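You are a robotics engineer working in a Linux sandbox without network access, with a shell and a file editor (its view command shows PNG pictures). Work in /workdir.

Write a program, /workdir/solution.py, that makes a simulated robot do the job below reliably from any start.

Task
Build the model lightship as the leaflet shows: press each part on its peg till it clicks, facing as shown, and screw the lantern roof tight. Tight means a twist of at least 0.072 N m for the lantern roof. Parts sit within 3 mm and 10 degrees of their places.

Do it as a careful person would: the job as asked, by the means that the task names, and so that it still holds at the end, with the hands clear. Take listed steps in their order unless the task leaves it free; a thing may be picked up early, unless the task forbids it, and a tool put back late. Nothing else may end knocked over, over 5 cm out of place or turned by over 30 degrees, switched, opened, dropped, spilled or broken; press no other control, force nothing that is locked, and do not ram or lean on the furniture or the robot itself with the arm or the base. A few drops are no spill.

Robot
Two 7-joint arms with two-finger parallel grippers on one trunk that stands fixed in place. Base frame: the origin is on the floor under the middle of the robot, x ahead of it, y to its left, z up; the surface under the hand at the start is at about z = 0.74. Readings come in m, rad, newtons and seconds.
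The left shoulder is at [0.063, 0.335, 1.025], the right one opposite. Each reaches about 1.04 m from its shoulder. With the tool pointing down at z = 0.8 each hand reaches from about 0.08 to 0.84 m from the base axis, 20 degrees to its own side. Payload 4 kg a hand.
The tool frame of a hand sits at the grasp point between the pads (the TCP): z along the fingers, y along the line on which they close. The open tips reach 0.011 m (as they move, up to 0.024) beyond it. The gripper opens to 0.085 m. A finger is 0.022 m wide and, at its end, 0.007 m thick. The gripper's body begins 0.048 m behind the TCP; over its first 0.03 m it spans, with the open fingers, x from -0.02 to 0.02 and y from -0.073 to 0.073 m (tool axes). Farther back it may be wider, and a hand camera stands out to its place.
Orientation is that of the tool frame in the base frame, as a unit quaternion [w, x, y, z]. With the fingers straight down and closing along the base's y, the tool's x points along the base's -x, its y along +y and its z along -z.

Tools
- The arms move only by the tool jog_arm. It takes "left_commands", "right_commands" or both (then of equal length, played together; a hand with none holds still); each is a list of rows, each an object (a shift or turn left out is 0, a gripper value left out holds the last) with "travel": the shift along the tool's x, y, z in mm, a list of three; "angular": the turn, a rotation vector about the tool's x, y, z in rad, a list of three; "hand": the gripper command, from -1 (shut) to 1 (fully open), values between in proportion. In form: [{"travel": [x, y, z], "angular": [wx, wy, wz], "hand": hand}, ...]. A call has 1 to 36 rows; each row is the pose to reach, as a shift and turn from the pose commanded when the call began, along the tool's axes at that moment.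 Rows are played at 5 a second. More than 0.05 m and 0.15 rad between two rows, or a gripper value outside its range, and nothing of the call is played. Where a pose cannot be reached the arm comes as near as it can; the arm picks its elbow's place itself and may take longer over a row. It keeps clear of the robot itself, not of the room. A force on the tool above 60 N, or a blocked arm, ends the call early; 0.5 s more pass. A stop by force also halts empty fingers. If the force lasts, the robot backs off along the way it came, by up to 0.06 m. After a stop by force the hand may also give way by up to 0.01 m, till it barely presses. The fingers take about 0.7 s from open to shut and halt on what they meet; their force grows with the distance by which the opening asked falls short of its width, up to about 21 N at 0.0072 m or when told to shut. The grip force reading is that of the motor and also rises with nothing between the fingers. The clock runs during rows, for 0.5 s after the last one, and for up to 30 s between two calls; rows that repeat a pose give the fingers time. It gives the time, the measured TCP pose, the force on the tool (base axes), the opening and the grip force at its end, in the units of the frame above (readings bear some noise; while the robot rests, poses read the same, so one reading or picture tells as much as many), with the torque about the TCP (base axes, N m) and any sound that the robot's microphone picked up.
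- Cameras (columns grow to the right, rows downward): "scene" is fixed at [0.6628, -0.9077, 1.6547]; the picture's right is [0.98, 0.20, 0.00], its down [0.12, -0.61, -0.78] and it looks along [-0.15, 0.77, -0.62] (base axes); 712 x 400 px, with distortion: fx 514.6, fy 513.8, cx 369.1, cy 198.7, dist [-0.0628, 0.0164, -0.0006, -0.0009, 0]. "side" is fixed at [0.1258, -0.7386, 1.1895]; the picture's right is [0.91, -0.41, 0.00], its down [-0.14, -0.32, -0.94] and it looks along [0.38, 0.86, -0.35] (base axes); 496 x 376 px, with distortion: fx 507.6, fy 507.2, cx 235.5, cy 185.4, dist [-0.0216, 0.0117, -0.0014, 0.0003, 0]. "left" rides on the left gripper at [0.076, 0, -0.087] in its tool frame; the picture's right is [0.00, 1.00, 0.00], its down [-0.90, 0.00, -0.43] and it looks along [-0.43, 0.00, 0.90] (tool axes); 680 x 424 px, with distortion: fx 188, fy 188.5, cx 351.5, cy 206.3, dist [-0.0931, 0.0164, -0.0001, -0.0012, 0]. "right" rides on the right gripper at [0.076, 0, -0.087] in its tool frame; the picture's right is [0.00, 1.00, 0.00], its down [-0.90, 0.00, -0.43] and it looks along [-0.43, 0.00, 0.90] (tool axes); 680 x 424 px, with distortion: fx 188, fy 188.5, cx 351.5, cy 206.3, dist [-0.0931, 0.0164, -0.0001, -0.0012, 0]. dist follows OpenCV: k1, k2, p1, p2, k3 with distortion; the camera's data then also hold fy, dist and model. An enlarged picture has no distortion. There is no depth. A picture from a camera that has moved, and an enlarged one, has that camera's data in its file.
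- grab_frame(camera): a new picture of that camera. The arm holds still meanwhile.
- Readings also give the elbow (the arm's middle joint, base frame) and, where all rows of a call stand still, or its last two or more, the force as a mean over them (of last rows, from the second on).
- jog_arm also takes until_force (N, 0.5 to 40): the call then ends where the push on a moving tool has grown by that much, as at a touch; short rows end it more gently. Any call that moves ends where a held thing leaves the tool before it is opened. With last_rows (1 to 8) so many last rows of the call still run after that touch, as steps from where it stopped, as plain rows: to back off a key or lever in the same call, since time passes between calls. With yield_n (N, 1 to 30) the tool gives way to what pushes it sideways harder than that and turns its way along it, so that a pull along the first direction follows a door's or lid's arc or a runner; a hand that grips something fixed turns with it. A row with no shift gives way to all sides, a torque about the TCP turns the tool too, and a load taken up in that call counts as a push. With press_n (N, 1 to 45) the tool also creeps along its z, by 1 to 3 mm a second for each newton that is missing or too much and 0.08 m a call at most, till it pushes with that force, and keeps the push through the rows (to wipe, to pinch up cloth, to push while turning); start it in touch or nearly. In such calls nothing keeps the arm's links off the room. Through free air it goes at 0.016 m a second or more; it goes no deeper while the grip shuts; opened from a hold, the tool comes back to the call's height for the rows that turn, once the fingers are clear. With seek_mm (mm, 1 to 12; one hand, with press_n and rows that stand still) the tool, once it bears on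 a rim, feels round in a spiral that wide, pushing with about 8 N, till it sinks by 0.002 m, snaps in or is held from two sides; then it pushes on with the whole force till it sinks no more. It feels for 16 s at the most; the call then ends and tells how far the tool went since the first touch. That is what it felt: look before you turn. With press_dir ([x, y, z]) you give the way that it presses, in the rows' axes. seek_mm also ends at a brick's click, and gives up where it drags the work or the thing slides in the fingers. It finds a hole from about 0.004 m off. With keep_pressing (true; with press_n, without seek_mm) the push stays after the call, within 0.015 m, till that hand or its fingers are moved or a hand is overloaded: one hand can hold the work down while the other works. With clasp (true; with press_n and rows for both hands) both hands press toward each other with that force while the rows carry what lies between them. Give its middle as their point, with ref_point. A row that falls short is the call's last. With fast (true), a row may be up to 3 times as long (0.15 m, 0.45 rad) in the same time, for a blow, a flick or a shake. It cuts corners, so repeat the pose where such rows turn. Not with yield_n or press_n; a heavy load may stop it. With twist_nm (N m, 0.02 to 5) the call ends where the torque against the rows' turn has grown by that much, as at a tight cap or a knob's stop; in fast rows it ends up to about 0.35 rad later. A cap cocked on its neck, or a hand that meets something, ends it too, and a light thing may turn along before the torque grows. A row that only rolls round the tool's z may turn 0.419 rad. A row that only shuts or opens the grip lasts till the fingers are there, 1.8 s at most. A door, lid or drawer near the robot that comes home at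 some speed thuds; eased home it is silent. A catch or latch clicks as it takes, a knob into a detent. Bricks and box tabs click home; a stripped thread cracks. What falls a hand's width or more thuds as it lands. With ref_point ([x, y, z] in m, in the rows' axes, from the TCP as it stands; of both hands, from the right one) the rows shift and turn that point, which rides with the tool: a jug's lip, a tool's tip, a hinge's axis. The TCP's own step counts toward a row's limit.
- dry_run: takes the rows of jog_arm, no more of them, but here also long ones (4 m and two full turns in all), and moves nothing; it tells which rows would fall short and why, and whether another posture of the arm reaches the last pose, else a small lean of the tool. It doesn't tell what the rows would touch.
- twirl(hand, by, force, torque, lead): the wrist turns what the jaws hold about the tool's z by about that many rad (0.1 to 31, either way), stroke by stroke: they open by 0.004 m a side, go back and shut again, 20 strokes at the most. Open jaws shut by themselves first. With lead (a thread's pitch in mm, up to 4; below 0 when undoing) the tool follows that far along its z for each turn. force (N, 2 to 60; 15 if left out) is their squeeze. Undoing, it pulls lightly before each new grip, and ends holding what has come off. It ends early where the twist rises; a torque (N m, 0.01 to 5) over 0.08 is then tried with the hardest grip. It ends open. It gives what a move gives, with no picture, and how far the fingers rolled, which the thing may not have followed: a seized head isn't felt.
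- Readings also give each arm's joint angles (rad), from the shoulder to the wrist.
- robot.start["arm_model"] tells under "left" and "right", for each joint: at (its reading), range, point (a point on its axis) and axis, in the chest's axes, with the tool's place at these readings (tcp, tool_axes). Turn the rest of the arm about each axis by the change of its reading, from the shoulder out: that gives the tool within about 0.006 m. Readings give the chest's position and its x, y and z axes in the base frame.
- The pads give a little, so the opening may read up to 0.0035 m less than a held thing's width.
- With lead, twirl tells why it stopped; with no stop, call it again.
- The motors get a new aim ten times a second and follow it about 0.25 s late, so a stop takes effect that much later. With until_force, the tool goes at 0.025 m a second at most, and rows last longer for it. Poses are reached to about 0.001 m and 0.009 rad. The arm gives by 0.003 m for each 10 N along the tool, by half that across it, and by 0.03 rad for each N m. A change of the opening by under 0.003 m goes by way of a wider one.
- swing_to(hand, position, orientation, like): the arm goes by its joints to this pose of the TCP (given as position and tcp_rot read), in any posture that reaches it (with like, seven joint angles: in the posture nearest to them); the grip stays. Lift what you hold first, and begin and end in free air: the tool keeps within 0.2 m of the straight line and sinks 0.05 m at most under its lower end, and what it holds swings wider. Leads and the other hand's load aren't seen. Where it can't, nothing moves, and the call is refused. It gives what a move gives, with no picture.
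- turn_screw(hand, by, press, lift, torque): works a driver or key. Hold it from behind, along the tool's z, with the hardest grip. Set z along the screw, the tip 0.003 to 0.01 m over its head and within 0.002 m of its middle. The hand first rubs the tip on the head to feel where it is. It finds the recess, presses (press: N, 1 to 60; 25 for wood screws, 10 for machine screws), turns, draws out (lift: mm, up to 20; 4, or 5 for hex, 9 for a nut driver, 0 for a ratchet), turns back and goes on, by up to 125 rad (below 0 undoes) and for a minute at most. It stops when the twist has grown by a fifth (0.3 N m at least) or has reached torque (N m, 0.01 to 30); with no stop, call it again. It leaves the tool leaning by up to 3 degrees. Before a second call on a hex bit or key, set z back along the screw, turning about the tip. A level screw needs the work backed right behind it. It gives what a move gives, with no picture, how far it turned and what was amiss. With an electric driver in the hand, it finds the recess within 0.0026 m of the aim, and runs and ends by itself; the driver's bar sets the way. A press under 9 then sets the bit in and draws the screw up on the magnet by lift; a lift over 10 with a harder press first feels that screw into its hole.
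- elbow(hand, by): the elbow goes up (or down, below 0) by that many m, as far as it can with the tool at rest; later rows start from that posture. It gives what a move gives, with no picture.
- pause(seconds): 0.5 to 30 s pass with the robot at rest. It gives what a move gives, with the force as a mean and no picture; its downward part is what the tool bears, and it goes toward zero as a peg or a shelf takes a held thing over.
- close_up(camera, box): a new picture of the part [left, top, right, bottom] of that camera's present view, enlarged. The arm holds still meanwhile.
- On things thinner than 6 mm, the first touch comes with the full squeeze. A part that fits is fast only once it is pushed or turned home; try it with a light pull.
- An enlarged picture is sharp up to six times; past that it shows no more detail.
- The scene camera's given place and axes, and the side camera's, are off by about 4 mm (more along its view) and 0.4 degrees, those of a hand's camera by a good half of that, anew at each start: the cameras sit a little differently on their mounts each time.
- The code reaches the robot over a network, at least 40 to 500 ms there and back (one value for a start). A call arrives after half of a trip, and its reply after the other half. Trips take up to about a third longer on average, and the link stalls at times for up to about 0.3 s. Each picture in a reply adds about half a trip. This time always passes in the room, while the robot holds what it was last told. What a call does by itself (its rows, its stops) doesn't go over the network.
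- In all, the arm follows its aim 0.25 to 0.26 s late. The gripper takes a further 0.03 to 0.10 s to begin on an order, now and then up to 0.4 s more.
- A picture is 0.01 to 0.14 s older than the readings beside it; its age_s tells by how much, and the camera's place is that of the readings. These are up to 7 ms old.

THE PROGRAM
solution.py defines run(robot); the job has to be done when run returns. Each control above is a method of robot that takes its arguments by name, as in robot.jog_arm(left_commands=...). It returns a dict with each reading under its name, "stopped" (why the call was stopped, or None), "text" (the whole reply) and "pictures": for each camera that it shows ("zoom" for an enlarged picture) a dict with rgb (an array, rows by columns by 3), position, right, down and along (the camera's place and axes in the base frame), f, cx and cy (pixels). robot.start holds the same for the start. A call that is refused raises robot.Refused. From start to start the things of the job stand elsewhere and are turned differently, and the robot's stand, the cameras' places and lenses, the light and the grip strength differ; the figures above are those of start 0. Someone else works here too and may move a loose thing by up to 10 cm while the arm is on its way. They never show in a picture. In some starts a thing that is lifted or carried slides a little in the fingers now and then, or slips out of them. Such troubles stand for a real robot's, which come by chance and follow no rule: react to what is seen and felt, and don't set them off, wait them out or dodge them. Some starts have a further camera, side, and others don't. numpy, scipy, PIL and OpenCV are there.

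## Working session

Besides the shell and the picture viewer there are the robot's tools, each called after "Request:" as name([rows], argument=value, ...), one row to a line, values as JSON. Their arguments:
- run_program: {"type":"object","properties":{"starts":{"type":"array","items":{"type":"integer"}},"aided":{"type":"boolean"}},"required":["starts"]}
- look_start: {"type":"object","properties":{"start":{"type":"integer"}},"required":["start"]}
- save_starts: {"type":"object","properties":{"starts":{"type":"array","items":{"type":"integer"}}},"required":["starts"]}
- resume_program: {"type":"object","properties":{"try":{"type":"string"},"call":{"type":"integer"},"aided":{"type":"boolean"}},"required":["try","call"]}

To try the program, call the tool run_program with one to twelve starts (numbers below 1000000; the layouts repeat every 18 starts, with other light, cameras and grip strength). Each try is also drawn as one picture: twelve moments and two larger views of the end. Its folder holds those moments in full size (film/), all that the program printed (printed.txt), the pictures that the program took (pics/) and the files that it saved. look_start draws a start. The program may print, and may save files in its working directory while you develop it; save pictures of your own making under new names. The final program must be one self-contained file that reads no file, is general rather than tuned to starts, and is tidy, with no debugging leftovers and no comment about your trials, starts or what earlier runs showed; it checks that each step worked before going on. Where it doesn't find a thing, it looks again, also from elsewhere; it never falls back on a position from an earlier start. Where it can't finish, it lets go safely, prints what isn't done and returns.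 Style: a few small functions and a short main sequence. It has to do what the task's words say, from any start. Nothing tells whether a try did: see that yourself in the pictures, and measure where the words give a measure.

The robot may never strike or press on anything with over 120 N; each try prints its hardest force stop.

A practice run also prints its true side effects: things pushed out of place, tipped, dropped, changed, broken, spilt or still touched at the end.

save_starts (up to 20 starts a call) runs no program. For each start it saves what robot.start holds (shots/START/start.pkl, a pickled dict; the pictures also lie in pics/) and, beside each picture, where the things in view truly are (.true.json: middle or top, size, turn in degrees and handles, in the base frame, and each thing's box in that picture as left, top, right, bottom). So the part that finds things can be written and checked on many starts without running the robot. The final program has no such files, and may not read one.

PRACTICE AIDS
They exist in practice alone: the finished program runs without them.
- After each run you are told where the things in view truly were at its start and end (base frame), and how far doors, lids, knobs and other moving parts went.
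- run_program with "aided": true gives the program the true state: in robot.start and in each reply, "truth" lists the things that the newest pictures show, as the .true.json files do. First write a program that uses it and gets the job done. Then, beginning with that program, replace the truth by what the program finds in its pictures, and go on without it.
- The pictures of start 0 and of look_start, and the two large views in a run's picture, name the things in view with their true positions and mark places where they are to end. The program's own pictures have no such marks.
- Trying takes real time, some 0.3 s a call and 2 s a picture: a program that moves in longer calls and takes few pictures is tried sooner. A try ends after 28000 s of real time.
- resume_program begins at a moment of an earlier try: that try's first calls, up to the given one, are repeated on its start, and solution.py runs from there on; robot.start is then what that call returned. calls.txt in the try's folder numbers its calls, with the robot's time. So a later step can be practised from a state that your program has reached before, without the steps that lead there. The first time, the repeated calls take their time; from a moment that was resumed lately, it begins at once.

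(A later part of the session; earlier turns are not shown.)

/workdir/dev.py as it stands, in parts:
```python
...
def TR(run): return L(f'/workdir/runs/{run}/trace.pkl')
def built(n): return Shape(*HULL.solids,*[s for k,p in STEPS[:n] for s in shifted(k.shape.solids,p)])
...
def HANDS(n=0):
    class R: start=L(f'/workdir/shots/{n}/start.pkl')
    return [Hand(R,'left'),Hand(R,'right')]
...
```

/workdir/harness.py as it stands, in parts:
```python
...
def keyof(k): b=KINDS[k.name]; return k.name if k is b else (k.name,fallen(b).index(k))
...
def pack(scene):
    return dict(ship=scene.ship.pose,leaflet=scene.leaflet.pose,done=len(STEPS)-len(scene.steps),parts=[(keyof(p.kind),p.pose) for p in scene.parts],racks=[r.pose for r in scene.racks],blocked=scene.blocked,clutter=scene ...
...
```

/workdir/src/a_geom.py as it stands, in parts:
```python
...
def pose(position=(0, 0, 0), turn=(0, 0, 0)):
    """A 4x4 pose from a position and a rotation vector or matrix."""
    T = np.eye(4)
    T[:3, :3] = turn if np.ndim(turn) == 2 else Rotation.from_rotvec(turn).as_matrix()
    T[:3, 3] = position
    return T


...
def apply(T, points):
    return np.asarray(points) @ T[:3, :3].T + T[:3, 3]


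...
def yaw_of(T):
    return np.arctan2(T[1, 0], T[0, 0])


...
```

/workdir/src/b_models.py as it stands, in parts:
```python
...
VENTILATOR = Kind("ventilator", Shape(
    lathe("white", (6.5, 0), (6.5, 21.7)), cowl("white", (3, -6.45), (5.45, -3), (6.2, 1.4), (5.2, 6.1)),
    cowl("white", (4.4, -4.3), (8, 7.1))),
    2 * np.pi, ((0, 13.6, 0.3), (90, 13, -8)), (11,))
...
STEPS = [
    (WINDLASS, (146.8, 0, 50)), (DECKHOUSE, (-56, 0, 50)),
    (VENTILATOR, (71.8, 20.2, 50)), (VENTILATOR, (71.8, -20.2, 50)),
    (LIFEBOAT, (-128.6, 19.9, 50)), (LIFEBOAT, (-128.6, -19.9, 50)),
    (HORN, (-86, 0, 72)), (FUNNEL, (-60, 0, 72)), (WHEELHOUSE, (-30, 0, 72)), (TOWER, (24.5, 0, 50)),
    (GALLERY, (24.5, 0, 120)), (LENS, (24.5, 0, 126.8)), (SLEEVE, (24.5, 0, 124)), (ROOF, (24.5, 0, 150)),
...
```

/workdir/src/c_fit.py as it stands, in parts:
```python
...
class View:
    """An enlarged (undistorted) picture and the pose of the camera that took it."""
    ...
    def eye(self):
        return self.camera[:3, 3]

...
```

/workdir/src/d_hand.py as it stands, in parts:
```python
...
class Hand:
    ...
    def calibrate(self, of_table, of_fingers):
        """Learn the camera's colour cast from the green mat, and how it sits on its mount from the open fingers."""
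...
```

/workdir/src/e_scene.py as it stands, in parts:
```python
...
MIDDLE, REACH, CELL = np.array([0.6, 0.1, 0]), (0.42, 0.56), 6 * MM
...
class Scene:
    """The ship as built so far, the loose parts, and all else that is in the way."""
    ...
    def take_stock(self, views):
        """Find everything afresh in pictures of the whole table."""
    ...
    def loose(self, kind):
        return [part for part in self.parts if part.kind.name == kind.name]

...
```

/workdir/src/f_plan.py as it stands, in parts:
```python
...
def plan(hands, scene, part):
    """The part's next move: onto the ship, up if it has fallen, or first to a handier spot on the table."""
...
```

Request:
run_program(starts=[66,67,69,70])

```text
start 66: the program ran to its end; ended at 1166 s after 631 calls; force stops 0; side effects: none; picture: runs/034_start66/film.png
truly, at the start (base frame, m): lightship hull middle [0.487, 0.073, 0.771], turned -89.0 degrees; railed gallery middle [0.308, -0.176, 0.746], turned 55.0 degrees; beacon lens middle [0.345, -0.034, 0.749], turned 133.0 degrees; lantern sleeve middle [0.375, 0.029, 0.753], turned -115.0 degrees; deckhouse middle [0.489, 0.447, 0.755], turned -83.0 degrees; windlass middle [0.285, 0.415, 0.75], turned -15.0 degrees; lifeboat middle [0.249, 0.254, 0.747], turned -138.0 degrees; lifeboat middle [0.31, 0.09, 0.747], turned 120.0 degrees; ventilator middle [0.377, 0.414, 0.757], turned 66.0 degrees; ventilator middle [0.234, 0.348, 0.757], turned -147.0 degrees; wheelhouse middle [0.324, 0.246, 0.751], turned -161.0 degrees; ship funnel middle [0.324, 0.339, 0.761], turned -53.0 degrees; fog horn middle [0.334, 0.293, 0.757], turned -8.0 degrees; light tower middle [0.379, 0.109, 0.793], turned 107.0 degrees; lantern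 roof middle [0.294, -0.009, 0.752], turned 115.0 degrees; mast middle [0.443, -0.19, 0.8], turned -90.0 degrees
truly, at the end (base frame, m): lightship hull middle [0.486, 0.072, 0.771], turned -89.0 degrees; railed gallery middle [0.486, 0.048, 0.866], turned 71.0 degrees; beacon lens middle [0.487, 0.048, 0.877], turned 149.0 degrees; lantern sleeve middle [0.486, 0.048, 0.877], turned -100.0 degrees; deckhouse middle [0.486, 0.127, 0.805], turned -89.0 degrees; windlass middle [0.488, -0.076, 0.8], turned 91.0 degrees; lifeboat middle [0.505, 0.201, 0.798], turned 90.0 degrees; lifeboat middle [0.465, 0.2, 0.798], turned 89.0 degrees; ventilator middle [0.507, 0.0, 0.807], turned -88.0 degrees; ventilator middle [0.467, 0.0, 0.807], turned -84.0 degrees; wheelhouse middle [0.486, 0.101, 0.823], turned 90.0 degrees; ship funnel middle [0.486, 0.131, 0.833], turned -143.0 degrees; fog horn middle [0.485, 0.161, 0.83], turned -90.0 degrees; light tower middle [0.487, 0.047, 0.844], turned 107.0 degrees; lantern roof middle [0.487, 0.047, 0.902], turned 137.0 degrees; mast middle [0.488, -0.04, 0.844], turned -74.0 degrees
the windlass has clicked home
the deckhouse has clicked home
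the ventilator has slid in the fingers
the ventilator has clicked home
the ventilator has clicked home
the lifeboat has clicked home
the lifeboat has slid in the fingers
the lifeboat has clicked home
the fog horn has clicked home
the funnel has clicked home
the wheelhouse is on its seat
the wheelhouse has clicked home
the light tower has clicked home
the fingers missed the railed gallery
the railed gallery is on its seat
the beacon lens is on its seat
the lantern sleeve is on its seat
the lantern roof is tight
the lantern roof is on its seat
the buoy has clicked home
the mast has clicked home
the mast has clicked home

start 67: the program ran to its end; ended at 973 s after 539 calls; force stops 0; side effects: none; picture: runs/034_start67/film.png
truly, at the start (base frame, m): lightship hull middle [0.587, 0.098, 0.771], turned -92.0 degrees; railed gallery middle [0.374, -0.031, 0.746], turned -161.0 degrees; beacon lens middle [0.375, 0.219, 0.749], turned -116.0 degrees; lantern sleeve middle [0.364, -0.196, 0.753], turned 10.0 degrees; deckhouse middle [0.453, 0.191, 0.755], turned -101.0 degrees; windlass middle [0.691, 0.243, 0.75], turned 41.0 degrees; lifeboat middle [0.432, 0.335, 0.747], turned -45.0 degrees; lifeboat middle [0.607, 0.446, 0.747], turned -167.0 degrees; ventilator middle [0.36, 0.175, 0.757], turned -7.0 degrees; ventilator middle [0.632, 0.381, 0.757], turned -151.0 degrees; wheelhouse middle [0.54, 0.358, 0.751], turned -36.0 degrees; ship funnel middle [0.407, 0.273, 0.761], turned 26.0 degrees; fog horn middle [0.513, 0.473, 0.757], turned 63.0 degrees; light tower middle [0.442, -0.091, 0.793], turned 174.0 degrees; lantern roof middle [0.445, 0.099, 0.752], turned -56.0 degrees; mast middle [0.543, -0.19, 0.8], turned -90.0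 degrees
truly, at the end (base frame, m): lightship hull middle [0.587, 0.097, 0.771], turned -92.0 degrees; railed gallery middle [0.586, 0.073, 0.866], turned -148.0 degrees; beacon lens middle [0.587, 0.073, 0.877], turned -133.0 degrees; lantern sleeve middle [0.586, 0.073, 0.877], turned 22.0 degrees; deckhouse middle [0.589, 0.152, 0.805], turned -93.0 degrees; windlass middle [0.583, -0.05, 0.8], turned 88.0 degrees; lifeboat middle [0.572, 0.226, 0.798], turned -91.0 degrees; lifeboat middle [0.612, 0.225, 0.798], turned 88.0 degrees; ventilator middle [0.565, 0.026, 0.807], turned -91.0 degrees; ventilator middle [0.605, 0.025, 0.807], turned -92.0 degrees; wheelhouse middle [0.588, 0.126, 0.823], turned -92.0 degrees; ship funnel middle [0.589, 0.156, 0.833], turned -52.0 degrees; fog horn middle [0.591, 0.186, 0.83], turned -97.0 degrees; light tower middle [0.587, 0.073, 0.844], turned -174.0 degrees; lantern roof middle [0.587, 0.073, 0.902], turned -69.0 degrees; mast middle [0.593, 0.265, 0.844], turned -47.0 degrees
the windlass has clicked home
the deckhouse has clicked home
the ventilator has clicked home
the ventilator has clicked home
the lifeboat has clicked home
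the lifeboat has clicked home
the fog horn is on its seat
the fog horn has clicked home
the funnel is on its seat
the funnel has clicked home
the wheelhouse is on its seat
the wheelhouse has clicked home
the light tower has clicked home
the railed gallery is on its seat
the beacon lens is on its seat
the lantern sleeve is on its seat
the lantern roof is tight
the lantern roof is on its seat
the buoy has clicked home
the mast has clicked home
the mast has clicked home

start 69: the program ran to its end; ended at 703 s after 409 calls; force stops 0; side effects: none; picture: runs/034_start69/film.png
truly, at the start (base frame, m): lightship hull middle [0.557, 0.115, 0.771], turned -91.0 degrees; railed gallery middle [0.393, -0.108, 0.746], turned -84.0 degrees; beacon lens middle [0.373, 0.183, 0.749], turned -117.0 degrees; lantern sleeve middle [0.321, -0.094, 0.753], turned 51.0 degrees; deckhouse middle [0.705, 0.419, 0.755], turned 116.0 degrees; windlass middle [0.338, 0.349, 0.75], turned 66.0 degrees; lifeboat middle [0.409, 0.246, 0.747], turned 67.0 degrees; lifeboat middle [0.601, 0.419, 0.747], turned -150.0 degrees; ventilator middle [0.459, 0.044, 0.757], turned -178.0 degrees; ventilator middle [0.452, 0.002, 0.757], turned -23.0 degrees; wheelhouse middle [0.301, 0.155, 0.751], turned 146.0 degrees; ship funnel middle [0.439, 0.194, 0.761], turned -177.0 degrees; fog horn middle [0.453, 0.348, 0.757], turned -35.0 degrees; light tower middle [0.358, 0.419, 0.793], turned -108.0 degrees; lantern roof middle [0.399, -0.044, 0.752], turned -81.0 degrees; mast middle [0.493, -0.19, 0.8], turned -90.0 degrees
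truly, at the end (base frame, m): lightship hull middle [0.557, 0.115, 0.771], turned -91.0 degrees; railed gallery middle [0.393, -0.108, 0.746], turned -84.0 degrees; beacon lens middle [0.373, 0.183, 0.749], turned -117.0 degrees; lantern sleeve middle [0.321, -0.094, 0.753], turned 51.0 degrees; deckhouse middle [0.558, 0.17, 0.805], turned -91.0 degrees; windlass middle [0.556, -0.033, 0.8], turned -91.0 degrees; lifeboat middle [0.409, 0.246, 0.747], turned 67.0 degrees; lifeboat middle [0.601, 0.419, 0.747], turned -150.0 degrees; ventilator middle [0.503, 0.044, 0.771], turned -130.0 degrees; ventilator middle [0.576, 0.042, 0.807], turned -89.0 degrees; wheelhouse middle [0.301, 0.155, 0.751], turned 146.0 degrees; ship funnel middle [0.439, 0.194, 0.761], turned -177.0 degrees; fog horn middle [0.453, 0.348, 0.757], turned -35.0 degrees; light tower middle [0.358, 0.419, 0.793], turned -108.0 degrees; lantern roof middle [0.399, -0.044, 0.752], turned -81.0 degrees; mast middle [0.493, -0.19, 0.8], turned -90.0 degrees
the windlass has clicked home
the deckhouse has clicked home
the ventilator has clicked home
the ventilator slipped out of the fingers
no ventilator is in sight and in reach
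no ventilator is in sight and in reach
no ventilator is in sight and in reach
no ventilator is in sight and in reach
no ventilator is in sight and in reach
no ventilator is in sight and in reach
no ventilator is in sight and in reach
not mounted: ventilator, lifeboat, lifeboat, fog horn, funnel, wheelhouse, light tower, railed gallery, beacon lens, lantern sleeve, lantern roof, buoy, mast, mast

start 70: the program ran to its end; ended at 945 s after 439 calls; force stops 0; side effects: ls vent0 on the floor; hf left lead1 a was pushed out of place; picture: runs/034_start70/film.png
truly, at the start (base frame, m): lightship hull middle [0.595, 0.005, 0.771], turned -90.0 degrees; railed gallery middle [0.477, -0.214, 0.746], turned 98.0 degrees; beacon lens middle [0.378, 0.08, 0.749], turned -64.0 degrees; lantern sleeve middle [0.709, -0.287, 0.753], turned 64.0 degrees; deckhouse middle [0.366, -0.048, 0.755], turned -88.0 degrees; windlass middle [0.44, 0.392, 0.75], turned -139.0 degrees; lifeboat middle [0.468, 0.111, 0.747], turned -63.0 degrees; lifeboat middle [0.434, 0.306, 0.747], turned 122.0 degrees; ventilator middle [0.369, -0.269, 0.757], turned 93.0 degrees; ventilator middle [0.418, 0.199, 0.757], turned 0.0 degrees; wheelhouse middle [0.554, 0.287, 0.751], turned -79.0 degrees; ship funnel middle [0.468, -0.084, 0.761], turned -92.0 degrees; fog horn middle [0.632, 0.28, 0.757], turned 2.0 degrees; light tower middle [0.388, 0.245, 0.793], turned -39.0 degrees; lantern roof middle [0.471, -0.019, 0.752], turned -29.0 degrees; mast middle [0.543, -0.24, 0.8], turned -90.0 degrees
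truly, at the end (base frame, m): lightship hull middle [0.595, 0.005, 0.771], turned -90.0 degrees; railed gallery middle [0.477, -0.213, 0.746], turned 96.0 degrees; beacon lens middle [0.378, 0.08, 0.749], turned -64.0 degrees; lantern sleeve middle [0.709, -0.287, 0.753], turned 64.0 degrees; deckhouse middle [0.595, 0.06, 0.805], turned -90.0 degrees; windlass middle [0.595, -0.143, 0.8], turned 90.0 degrees; lifeboat middle [0.468, 0.111, 0.747], turned -63.0 degrees; lifeboat middle [0.434, 0.306, 0.747], turned 122.0 degrees; ventilator middle [-0.28, -1.067, 0.007], turned -45.0 degrees; ventilator middle [0.615, -0.067, 0.807], turned -90.0 degrees; wheelhouse middle [0.554, 0.287, 0.751], turned -79.0 degrees; ship funnel middle [0.468, -0.084, 0.761], turned -92.0 degrees; fog horn middle [0.632, 0.28, 0.757], turned 2.0 degrees; light tower middle [0.388, 0.245, 0.793], turned -39.0 degrees; lantern roof middle [0.471, -0.019, 0.752], turned -29.0 degrees; mast middle [0.543, -0.24, 0.8], turned -90.0 degrees
the windlass has clicked home
the deckhouse has clicked home
the ventilator has clicked home
the ventilator slipped out of the fingers
the ventilator is not where it was
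not mounted: ventilator, lifeboat, lifeboat, fog horn, funnel, wheelhouse, light tower, railed gallery, beacon lens, lantern sleeve, lantern roof, buoy, mast, mast
```

View /workdir/runs/034_start69/film.png

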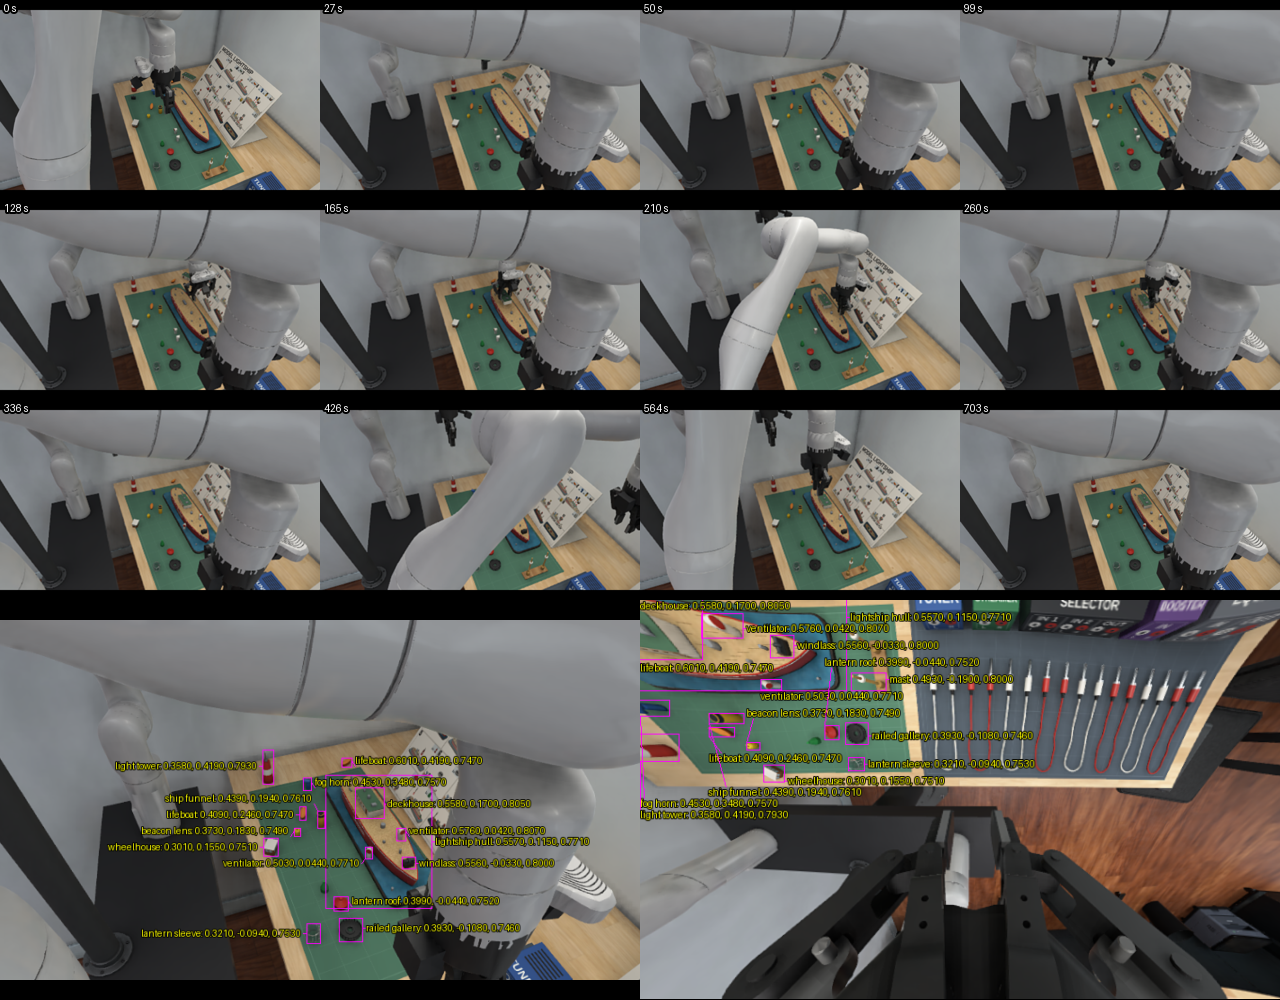

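View /workdir/runs/034_start70/film.png

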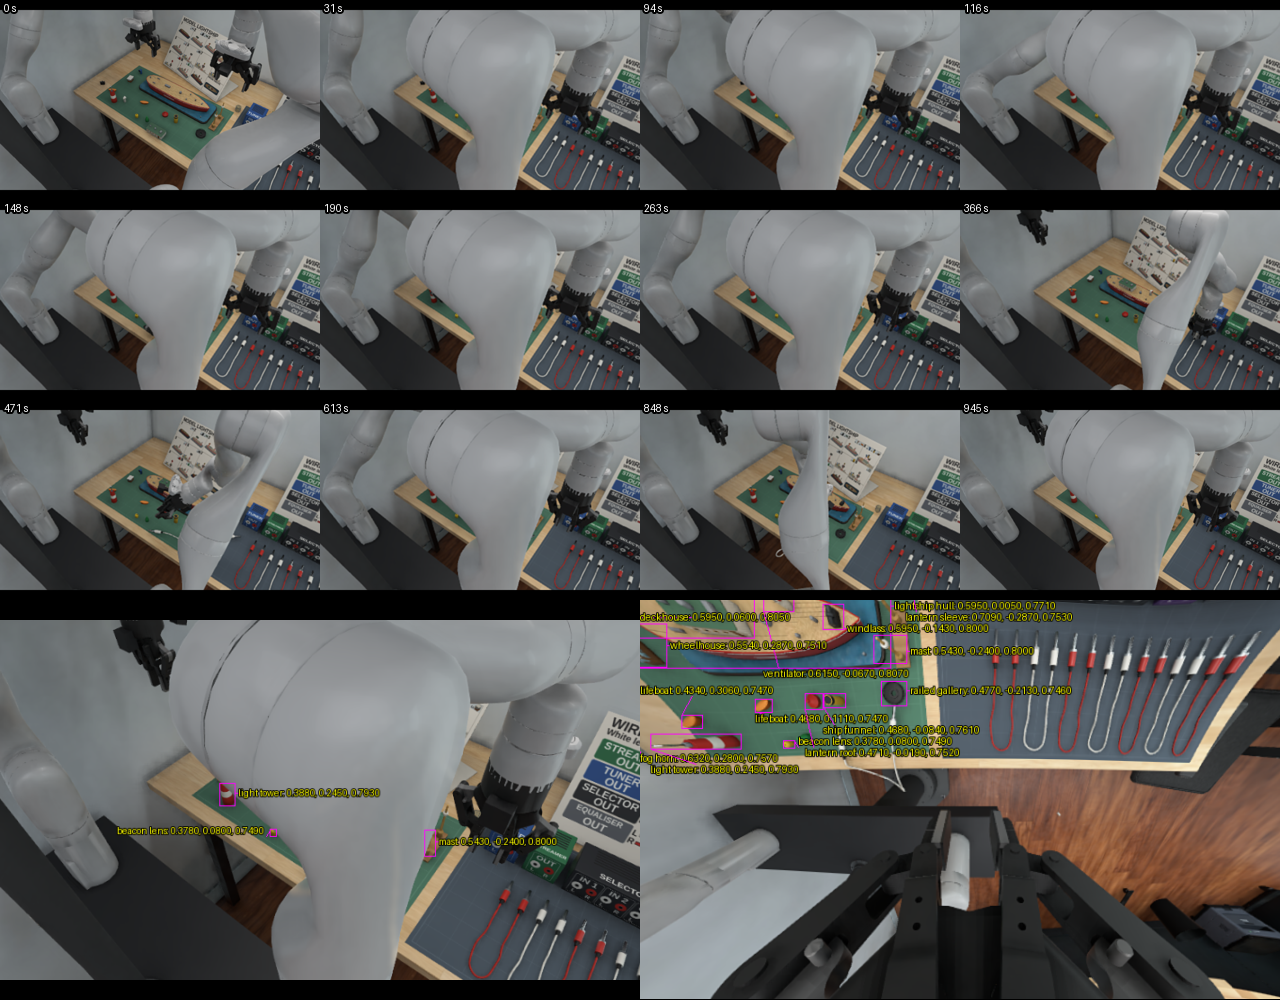

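```bash
cd /workdir; ls runs/034_start69 runs/034_start70; ls runs/034_start69/pics | wc -l; ls runs/034_start69/film; sed -n 115,150p runs/034_start69/calls.txt | tr '\n' ';'; echo; sed -n 115,150p runs/034_start70/calls.txt | tr '\n' ';'; ls runs/034_start69/pics | head -8
```

```text
runs/034_start69:
calls.txt
film
film.png
pics
printed.txt
solution.py

runs/034_start70:
calls.txt
film
film.png
pics
printed.txt
solution.py
300
00_0s.png
01_27s.png
02_50s.png
03_99s.png
04_128s.png
05_165s.png
06_210s.png
07_260s.png
08_336s.png
09_426s.png
10_564s.png
11_703s.png
115 202.4 s jog_arm;116 203.9 s jog_arm;117 206.9 s jog_arm;118 209.9 s jog_arm;119 211.0 s pause;120 211.1 s close_up;121 213.2 s jog_arm;122 214.0 s jog_arm;123 214.8 s jog_arm;124 215.6 s jog_arm;125 218.0 s jog_arm;126 218.9 s jog_arm;127 220.3 s jog_arm;128 221.1 s jog_arm;129 221.9 s jog_arm;130 222.7 s jog_arm;131 225.5 s jog_arm;132 227.8 s jog_arm;133 228.8 s jog_arm;134 230.4 s jog_arm;135 231.5 s pause;136 231.6 s close_up;137 232.8 s jog_arm;138 236.0 s jog_arm;139 237.0 s jog_arm;140 238.8 s swing_to;141 240.8 s jog_arm;142 243.1 s jog_arm;143 246.4 s jog_arm;144 247.5 s pause;145 247.6 s close_up;146 251.6 s jog_arm;147 252.8 s jog_arm;148 253.9 s pause;149 254.0 s close_up;150 255.5 s jog_arm;
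115 200.8 s jog_arm;116 203.6 s jog_arm;117 204.7 s pause;118 204.8 s close_up;119 207.0 s jog_arm;120 207.8 s jog_arm;121 208.6 s jog_arm;122 209.4 s jog_arm;123 212.0 s jog_arm;124 214.9 s jog_arm;125 215.9 s jog_arm;126 217.5 s jog_arm;127 218.6 s pause;128 218.7 s close_up;129 220.0 s jog_arm;130 223.4 s jog_arm;131 224.4 s jog_arm;132 226.4 s swing_to;133 228.4 s jog_arm;134 231.2 s jog_arm;135 232.3 s pause;136 232.4 s close_up;137 236.6 s jog_arm;138 237.4 s jog_arm;139 238.2 s jog_arm;140 239.4 s jog_arm;141 240.5 s pause;142 240.6 s close_up;143 242.1 s jog_arm;144 243.6 s jog_arm;145 246.4 s jog_arm;146 247.4 s jog_arm;147 249.0 s jog_arm;148 251.8 s jog_arm;149 252.8 s jog_arm;150 253.7 s swing_to;000_left.json
000_left.png
000_right.json
000_right.png
000_scene.json
000_scene.png
000_side.json
000_side.png
```

```bash
cd /workdir && ls runs/034_start69/pics | grep png | tr '\n' ' ' | cut -c1-1500; echo; cat runs/034_start69/pics/004_zoom.json 2>/dev/null | head -c 900; echo; grep -n "slipped\|has slid\|not where\|missed" runs/0[012]*/printed.txt runs/031_start35/printed.txt | grep -v "026_\|027_" | cut -c1-140; cat dev.py | cut -c1-220; cat tmp/lab.py | cut -c1-260
```

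```text
000_left.png 000_right.png 000_scene.png 000_side.png 006_zoom.png 008_zoom.png 010_zoom.png 011_zoom.png 014_zoom.png 015_zoom.png 017_zoom.png 019_zoom.png 022_zoom.png 024_zoom.png 029_zoom.png 031_zoom.png 033_zoom.png 034_zoom.png 037_zoom.png 038_zoom.png 040_zoom.png 043_zoom.png 045_zoom.png 047_zoom.png 055_zoom.png 061_zoom.png 071_zoom.png 083_zoom.png 093_zoom.png 099_zoom.png 110_zoom.png 121_zoom.png 131_zoom.png 136_zoom.png 143_zoom.png 160_zoom.png 171_zoom.png 175_zoom.png 186_zoom.png 188_zoom.png 190_zoom.png 193_zoom.png 195_zoom.png 197_zoom.png 199_zoom.png 201_zoom.png 205_zoom.png 208_zoom.png 210_zoom.png 212_zoom.png 214_zoom.png 216_zoom.png 218_zoom.png 220_zoom.png 226_zoom.png 228_zoom.png 230_zoom.png 232_zoom.png 234_zoom.png 236_zoom.png 238_zoom.png 240_zoom.png 244_zoom.png 247_zoom.png 249_zoom.png 251_zoom.png 253_zoom.png 255_zoom.png 257_zoom.png 259_zoom.png 264_zoom.png 266_zoom.png 268_zoom.png 270_zoom.png 272_zoom.png 274_zoom.png 276_zoom.png 278_zoom.png 282_zoom.png 284_zoom.png 286_zoom.png 289_zoom.png 291_zoom.png 293_zoom.png 295_zoom.png 297_zoom.png 302_zoom.png 304_zoom.png 306_zoom.png 308_zoom.png 310_zoom.png 312_zoom.png 314_zoom.png 316_zoom.png 320_zoom.png 322_zoom.png 324_zoom.png 326_zoom.png 329_zoom.png 331_zoom.png 333_zoom.png 335_zoom.png 340_zoom.png 342_zoom.png 344_zoom.png 346_zoom.png 348_zoom.png 350_zoom.png 352_zoom.png 354_zoom.png 358_zoom.png 360_zoom.png 362_zoom.png 364_zoom.png 366_zoom.png 368


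runs/015_start26/printed.txt:63:the fingers missed the fog horn
runs/021_start41/printed.txt:146:the lantern roof is not where it was
runs/023_start41/printed.txt:29:mishap the fingers missed the buoy
runs/024_start58/printed.txt:155:the buoy has slid in the fingers
runs/025_start63/printed.txt:8:the windlass slipped out of the fingers
runs/025_start63/printed.txt:15:the fingers missed the windlass
runs/025_start63/printed.txt:22:the fingers missed the windlass
runs/025_start63/printed.txt:29:the fingers missed the windlass
runs/025_start65/printed.txt:91:the wheelhouse slipped out of the fingers
runs/031_start35/printed.txt:20:the railed gallery slipped out of the fingers
runs/031_start35/printed.txt:44:the railed gallery slipped out of the fingers
import glob,pickle,json,os,sys,time
from PIL import Image
for f in sorted(glob.glob('/workdir/src/*.py')): exec(compile(open(f).read(),f,'exec'))
np.set_printoptions(suppress=True,linewidth=200,precision=3)
def draw(view,items,covers=(),up=1):
    im=cv2.resize(view.rgb,None,fx=up,fy=up,interpolation=cv2.INTER_CUBIC) if up!=1 else view.rgb.copy()
    for k,(shape,T) in enumerate(items):
        _,px,nn=drawn(view,seen_edges(view,shape,T,covers,1500),T)
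        for p in px: cv2.circle(im,tuple(int(v) for v in ((p+.5)*up-.5)*16),14,[(255,0,255),(0,255,255),(255,255,0)][k%3],-1,cv2.LINE_AA,4)
    return im
def sheet(ims,out='/workdir/v/t.png',cols=3,scale=1):
    ims=[cv2.resize(i,None,fx=scale,fy=scale,interpolation=cv2.INTER_AREA) if scale!=1 else i for i in ims]
    h=max(i.shape[0] for i in ims); w=max(i.shape[1] for i in ims)
    W=np.zeros((h*((len(ims)+cols-1)//cols),w*cols,3),'u1')
    for k,i in enumerate(ims): W[h*(k//cols):h*(k//cols)+i.shape[0],w*(k%cols):w*(k%cols)+i.shape[1]]=i
    Image.fromarray(W).save(out)
def L(f): return pickle.load(open(f,'rb'))
def orthoim(v,x,y,z,half,S,yaw=0):
    n=np.arange(-int(half[0]/S),int(half[0]/S)+1)*S; m=np.arange(-int(half[1]/S),int(half[1]/S)+1)*S
    X,Y=np.meshgrid(n,-m)
    P=apply(upright((x,y,z),yaw),np.stack([X,Y,0*X],-1))
    px=v.pixels(P).astype('f4')
    return cv2.remap(v.rgb,px[...,0],px[...,1],cv2.INTER_CUBIC)
def grid(im,S,step=0.005):
    im=im.copy(); h,w=im.shape[:2]; cx,cy=(w-1)/2,(h-1)/2
    for k in range(-100,101):
        x=int(round(cx+k*step/S)); y=int(round(cy-k*step/S))
        if 0<=x<w:
            im[:,x]=im[:,x]*0.7+(75 if k%2==0 else 30)
            if k%2==0: cv2.putText(im,str(round(k*step*1000)),(x+2,12),0,0.38,(255,255,0))
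        if 0<=y<h:
            im[y]=im[y]*0.7+(75 if k%2==0 else 30)
            if k%2==0: cv2.putText(im,str(round(k*step*1000)),(2,y-2),0,0.38,(255,255,0))
    return im
M0L=pose(np.array([-1.341,-2.235,0.185])*1e-3,np.array([-3.765,0.059,3.417])*1e-3)
def D(s): return L(glob.glob(f'/workdir/runs/01[12]_start{s}/data.pkl')[0])
def TR(run): return L(f'/workdir/runs/{run}/trace.pkl')
def built(n): return Shape(*HULL.solids,*[s for k,p in STEPS[:n] for s in shifted(k.shape.solids,p)])
KINDS={k.name:k for k,_ in STEPS}
def VW(d,e): return View(d['calls'][e['view']][2]['pictures']['zoom'],e['mount'],e.get('cast',(0,0,0)))
def SV(d,k=0):
    """the views of the k-th survey"""
    m=[e for e in d['trace'] if e['tag']=='state'][0]['hands']
    return [View(r['pictures']['zoom'],*m[a['camera']=='right'][::2]) for n,a,r in d['calls'] if n=='close_up' and a['box']==[216,40,488,210]][16*k:16*k+16]
def FG(e): return fingers(round(e['opening']/MM)),e['tool']
_h=open('/workdir/harness.py').read(); exec(_h[_h.index('def keyof'):_h.index('def checkpoint')])
def HANDS(n=0):
    class R: start=L(f'/workdir/shots/{n}/start.pkl')
    return [Hand(R,'left'),Hand(R,'right')]
def trace(*a,**k): pass
def OV(s):
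    """old surveys, with their casts"""
    M=L('/workdir/tmp/mounts.pkl'); log=[e for e in D(s)['log'] if e['tag']=='survey']; out=[]
    for side in('left','right'):
        ps=[e['pic'] for e in log if e['side']==side]; c=np.vstack([View(p).chroma[::4,::4].reshape(-1,3) for p in ps]); g=c[(c[:,0]<-.2)&(c[:,1]-c[:,0]>.2),:2]
        out+=[View(p,M[s,side],(*(np.median(g,0)-[-.345,-.005]),0)) for p in ps]
    return out
# drop lab: let go of the chosen parts in mid-carry
LAB=dict(done=set(),armed=False,rng=np.random.default_rng(int(abs(time.time()*1e3))%10**6))
import fcntl
with open('/workdir/tmp/labturn','a+') as f_:
    fcntl.flock(f_,fcntl.LOCK_EX); f_.seek(0); turn_=len(f_.read()); f_.write('x')
order_=CTX['lab'][turn_%len(CTX['lab'])]; all_=list(STEPS); STEPS[:]=[all_[abs(i)] for i in order_]+[s for i,s in enumerate(all_) if i not in map(abs,order_)]
CTX['drop']=[k for k,i in enumerate(order_) if i>=0]; CTX['stop']=len(order_); print('ORDER',order_)
_travel,_play,_finds,_find_parts,_persist=travel,Hand.play,Scene.finds,Scene.find_parts,persist
def travel(hand,scene,target,opening=None):
    n=len(STEPS)-len(scene.steps)
    LAB['armed']=bool(hand.part) and n in CTX['drop'] and n not in LAB['done']; LAB['n']=n
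    if LAB['armed'] and order_[n] in CTX.get('edge',[]): LAB['armed']=False; LAB['done'].add(n); plant(hand,scene)
    try: _travel(hand,scene,target,opening)
    finally: LAB['armed']=False
def plant(hand,scene):
    r=LAB['rng']; part=hand.part; pts=scene.obstacles(part); big=part.shape.radius>.025
    for _ in range(3000):
        tilt=0 if part.kind is GALLERY else r.uniform(.6,1.0); along=r.uniform(-.14,.14)
        off=r.uniform(.004,.014) if big else part.shape.spread+r.uniform(.0005,.002)
        head=r.uniform(-3.14,3.14) if big else yaw_of(scene.ship.pose)+r.choice([0,np.pi])+r.normal(0,.1)
        tool=pose((0,0,0),pointing(head,tilt)); T=tool@hand.held; want=apply(scene.ship.pose,[along,-.0672-off,0])
        tool[:2,3]+=want[:2]-apply(T,part.shape.centre)[:2]; tool[2,3]+=TABLE+.019-apply(T,part.shape.corners)[:,2].min()
        if hand.strain(tool)<.95 and hand.strain(raised(tool,.1))<.98 and min(clearance(hand,raised(tool,z),pts) for z in(0,.02,.05))>.004 and room(tool,hand.opening+.008,pts)>.003: break
    else: print('NO PLANT'); return
    _travel(hand,scene,tool); print('PLANT',mm(want),deg(head),deg(tilt)); hand.grip(hand.opening+.007); hand.move(raised(hand.tool,.06),step=.015); hand.grip(0)
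def play(h,poses,opening=None,**o):
    if LAB['armed'] and not o and len(poses)>2 and np.linalg.norm((poses[-1]-h.tool)[:2,3])>.03:
        k=int(LAB['rng'].integers(0,len(poses)-1)); steps=[inverse(h.tool)@T for T in poses[:k+3]]; wide=2*(h.opening+.012)/FULL_OPENING-1
        rows=[{"travel":(T[:3,3]/MM).tolist(),"angular":rotvec(T).tolist(),**({'hand':float(wide)} if i>=k else {})} for i,T in enumerate(steps)]
        LAB['done'].add(LAB['n']); LAB['armed']=False; print('DROP at',mm((poses[k]@h.held)[:3,3]-[0,0,TABLE]))
        h.note(h.robot.jog_arm(**{h.side+'_commands':rows})); h.grip(0)
    return _play(h,poses,opening,**o)
Hand.play=play
def find_parts(s,views): s.old=list(s.parts); _find_parts(s,views)
_search=search
def search(views,shape,stances,middle,reach,possible,*a,**k):
    near=LAB.get('near')
    return _search(views,shape,stances,middle,reach,possible if near is None else lambda sp:possible(sp)&(cKDTree(near).query(sp[:,:2])[0]<.05),*a,**k)
def finds(s,views,kind,count):
    tr={(t['name'],*t['centre'],t['tilt']) for c in [c for c in CALLS if c[0]=='close_up'][-16:] for t in c[2].get('truth',[]) or [] if t['name'].endswith(kind.name)}
    if kind is s.steps[0][0] and s.mishaps: print('   TRUE',[(mm(t[1:4]),t[4]) for t in tr])
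    LAB['near']=np.array([t[1:3] for t in tr]) if tr and kind is not MAST else None
    try: return _finds(s,views,kind,count)
    finally: LAB['near']=None
Scene.find_parts,Scene.finds=find_parts,finds
_fetch=fetch_next
def fetch_next(hands,scene):
    n=len(STEPS)-len(scene.steps); a=CTX.get('tip',{}).get(str(order_[n])); kind=scene.steps[0][0]
    if a is None or n in LAB['done']: return _fetch(hands,scene)
    if 'way' not in LAB:
        part=LAB['part']=min(scene.loose(kind),key=lambda p:np.linalg.norm(p.pose[:2,3]-[.4,0]))
        way=LAB['way']=replace(laid(kind,np.eye(3),np.radians(a)),period=kind.period); part.kind,part.shape=way,way.shape; fallen(kind).append(way)
    part,way=LAB['part'],LAB['way']; keep=scene.parts; scene.ways=lambda k:[way]; scene.loose=lambda k:[part]
    try: _fetch(hands,scene)
    finally: del scene.ways,scene.loose
    if part.kind is way: return False
    fallen(kind).remove(way); del LAB['way']; LAB['done'].add(n); scene.flops.append(Move(part=Thing(HULL,None,DECKHOUSE),start=np.eye(4),grasp=Grasp(None,np.eye(4),0,0,0))); raise Mishap('TIPPED')
def persist(robot,hands,scene,task,goes):
    try:
        if _persist(robot,hands,scene,task,goes): return True
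    except KeyboardInterrupt:
        if len(STEPS)-len(scene.steps)>=CTX.get('stop',99): raise
    free_hands(hands,scene); kind=scene.steps[0][0]; print('LOST',kind.name); scene.mishaps=0; scene.slack=None; scene.known=True
    del scene.steps[0]
    if kind in(TOWER,GALLERY,SLEEVE): return False
    return True
```

```bash
cd /workdir && cat runs/034_start69/pics/006_zoom.json | tr -d ' \n' | head -c 600; echo; cat >> dev.py <<'E'
def PICS(run):
    out=[]
    for f in sorted(glob.glob(f'/workdir/runs/{run}/pics/*_zoom.png'),key=lambda f:int(os.path.basename(f).split('_')[0])):
        p=json.load(open(f[:-3]+'json')); p['rgb']=np.array(Image.open(f).convert('RGB')); p['n']=int(os.path.basename(f).split('_')[0]); out.append(p)
    return out
def SURVEYS(run):
    """hands (calibrated), the surveys' views, and the other pictures"""
    P=PICS(run); hands=HANDS(); f0=P[0]['f']; sv=[p for p in P if abs(p['f']-f0)<.5 and abs(p['cx']-P[0]['cx'])<.5]
    for h,k in zip(hands,(0,10)): h.calibrate(sv[k//10*8:k//10*8+8],[P[k+3],P[k+5]])
    S=[[View(p,hands[i//8].mount,hands[i//8].cast) for i,p in enumerate(sv[k:k+16])] for k in range(0,len(sv)-15,16)]
    return hands,S,[p for p in P[20:] if not any(p is q for q in sv)]
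E
cat > tmp/x1.py <<'E'
exec(open('dev.py').read())
for run in ('034_start69','034_start70'):
    hands,S,O=SURVEYS(run); print(run,len(S),[p['n'] for p in O])
    sc=Scene(); sc.take_stock(S[0]); print('ship',sc.ship.pose[:3,3],'near edge',((np.arange(sc.blocked.shape[1])-sc.blocked.shape[1]//2)*CELL+MIDDLE[0])[sc.blocked.mean(0)<.6].min())
    pickle.dump(pack(sc),open(f'tmp/sc_{run}.pkl','wb'))
    sc.steps=list(STEPS[3:]); sc.ship.shape=built(3); sc.mishaps=1
    def trace(tag,**k):
        if tag=='finds' and k['finds'] and k['finds'][0][1].kind.name=='ventilator': print([(round(s,2),keyof(p.kind),p.pose[:3,3].round(3).tolist()) for s,p in sorted(k['finds'],key=lambda x:-x[0])[:6]])
    sc.take_stock(S[1]); pickle.dump(pack(sc),open(f'tmp/sc1_{run}.pkl','wb'))
    for p in sc.loose(VENTILATOR): print(keyof(p.kind),p.pose[:3,3],np.degrees(yaw_of(p.pose)),plan(hands,sc,p).cost)
E
export OMP_NUM_THREADS=1 OPENBLAS_NUM_THREADS=1; time python tmp/x1.py
```

```text
{"position":[0.3553,0.3679,1.1486],"right":[-0.0037,-1.0,-0.0034],"down":[-0.9035,0.0019,0.4285],"along":[-0.4285,0.0047,-0.9035],"f":418.2,"cx":336.8,"cy":414.6,"age_s":0.047}
034_start69 8 [55, 61, 71, 83, 93, 99, 110, 121, 131, 136, 143, 160, 171, 175]
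ship [0.557 0.115 0.74 ] near edge 0.25799999999999995
[(np.float64(0.32), 'ventilator', [0.503, 0.044, 0.754]), (np.float64(0.2), ('ventilator', 2), [0.498, -0.301, 0.74]), (np.float64(0.19), ('ventilator', 2), [0.498, -0.461, 0.74]), (np.float64(0.19), ('ventilator', 4), [0.498, -0.34, 0.74]), (np.float64(0.18), ('ventilator', 3), [0.498, -0.462, 0.74]), (np.float64(0.17), ('ventilator', 2), [0.498, -0.34, 0.74])]
ventilator [0.503 0.044 0.754] -131.2715375592186 inf
034_start70 3 [59, 66, 77, 88, 96, 101, 108, 119, 127, 133, 141, 152, 161, 168, 220, 226, 231, 239, 256, 266, 272, 278, 283, 289, 294, 300, 304, 312, 326, 332, 336, 347, 364, 412, 420, 433, 444, 448, 455, 470, 477]
[(np.float64(0.51), 'ventilator', [0.417, 0.198, 0.74]), (np.float64(0.44), 'ventilator', [0.368, -0.27, 0.74]), (np.float64(0.22), 'ventilator', [0.793, -0.447, 0.74]), (np.float64(0.11), 'ventilator', [0.961, -0.444, 0.74])]
ship [0.595 0.004 0.74 ] near edge 0.306
[(np.float64(0.25), ('ventilator', 4), [0.547, -0.391, 0.74]), (np.float64(0.24), ('ventilator', 1), [0.547, -0.392, 0.74]), (np.float64(0.21), 'ventilator', [0.794, -0.447, 0.74]), (np.float64(0.21), ('ventilator', 4), [0.547, -0.351, 0.74]), (np.float64(0.21), ('ventilator', 0), [0.542, -0.392, 0.74]), (np.float64(0.21), ('ventilator', 2), [0.548, -0.391, 0.74])]
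('ventilator', 4) [ 0.547 -0.391  0.74 ] 3.6334664681951323 14.881576809228235
real	5m15.802s
user	5m21.610s
sys	0m7.154s
```

```bash
cd /workdir; python - <<'E'
import glob,re
n=c=0
for f in glob.glob('runs/02[45]_*/printed.txt')+glob.glob('runs/021_*/printed.txt'):
    loads=0
    for l in open(f):
        if l.startswith('=='): loads=0; n+=1
        if l.startswith('   load'): loads+=1
        if 'tuck' in l and loads==1: c+=1; print(f[5:16],l.strip())
print(n,c)
E
cat > tmp/x2.py <<'E'
exec(open('dev.py').read())
d=TR('033_start39'); M=d['start']['arm_model']['left']; print({k:np.shape(v) for k,v in M.items()})
def fk(q):
    T=np.eye(4)
    for a,p,ax,x in zip(M['at'],M['point'],M['axis'],q):
        R=Rotation.from_rotvec(np.array(ax)*(x-a)).as_matrix(); T=T@pose(np.array(p)-R@p,R)
    return apply(T,M['tcp'])
C=[c for c in d['calls'] if 'left_joint angles' in c[2]]
for a,b in zip(C,C[1:]):
    if b[0]=='swing_to' and b[1]['hand']=='left':
        q0,q1=np.array(a[2]['left_joint angles']),np.array(b[2]['left_joint angles'])
        if np.abs(q1-q0).max()<1: print((q1-q0).round(2),((fk((q0+q1)/2)-(fk(q0)+fk(q1))/2)*1e3).round(1))
E
python tmp/x2.py; cat tmp/w9.py | cut -c1-240
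```

```text
024_start61 tuck elbow y 0.381 -> 0.331 call 296
168 1
{'at': (7,), 'range': (7, 2), 'point': (7, 3), 'axis': (7, 3), 'slides': (7,), 'tcp': (3,), 'tool_axes': (3, 3)}
[ 0.   -0.   -0.    0.01  0.   -0.01 -0.01] [ 0. -0.  0.]
[ 0.    0.    0.   -0.01 -0.    0.    0.  ] [ 0. -0.  0.]
[ 0.  0. -0. -0.  0.  0. -0.] [0. 0. 0.]
[0. 0. 0. 0. 0. 0. 0.] [0. 0. 0.]
[ 0.22  0.01  0.31  0.01 -0.21 -0.01  0.19] [-1.6 -0.2 -1.9]
[-0.22  0.01 -0.21 -0.01 -0.01  0.    0.01] [0.  0.1 0.1]
[-0.27  0.01 -0.26 -0.01 -0.01 -0.01  0.01] [0.  0.1 0.2]
[ 0.22  0.01  0.3  -0.   -0.2   0.01  0.19] [-1.5  0.  -1.7]
exec(open('dev.py').read())
hands=HANDS()
d=TR('030_start33'); sc=unpack([e for e in d['trace'] if e['tag']=='scene'][0]['scene']); sc.ship.shape=HULL; sc.mishaps=1
sc.parts=[p for p in sc.parts if abs(p.pose[1,3]-.1)>.09 or p.pose[0,3]<.35]
print(sc.ship.pose[:3,3])
def show(name,m,t0):
    g=m.grasp; print(name,'%.0fs'%(time.time()-t0),*([] if g is None else ['cost %.1f'%m.cost,g.hand.side,'up' if lean_of(m.goal)>.1 else 'final' if m.final else 'relay','tilt %.0f'%np.degrees(np.pi-lean_of(g.tool)),'skew %.0f'%np.degrees(n
names=sys.argv[1].split(',')
for kind in PLAINEST_FIRST:
    if not any(n in kind.name for n in names): continue
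    for i,w in enumerate(fallen(kind)):
        if w.propped or i>2: continue
        sc.steps=[s for s in STEPS if s[0] is kind]
        for where,yaw in(('free',.3),('along',np.pi/2),('across',0)):
            T=upright((0,.1,TABLE),yaw); T[0,3]=.41 if where=='free' else sc.ship.pose[0,3]-.068-apply(T,w.shape.corners)[:,0].max()
            p=Thing(w.shape,T,w); sc.parts.append(p); t0=time.time(); show(f'{kind.name} {i} {where}',plan(hands,sc,p),t0); sc.parts.pop()
```

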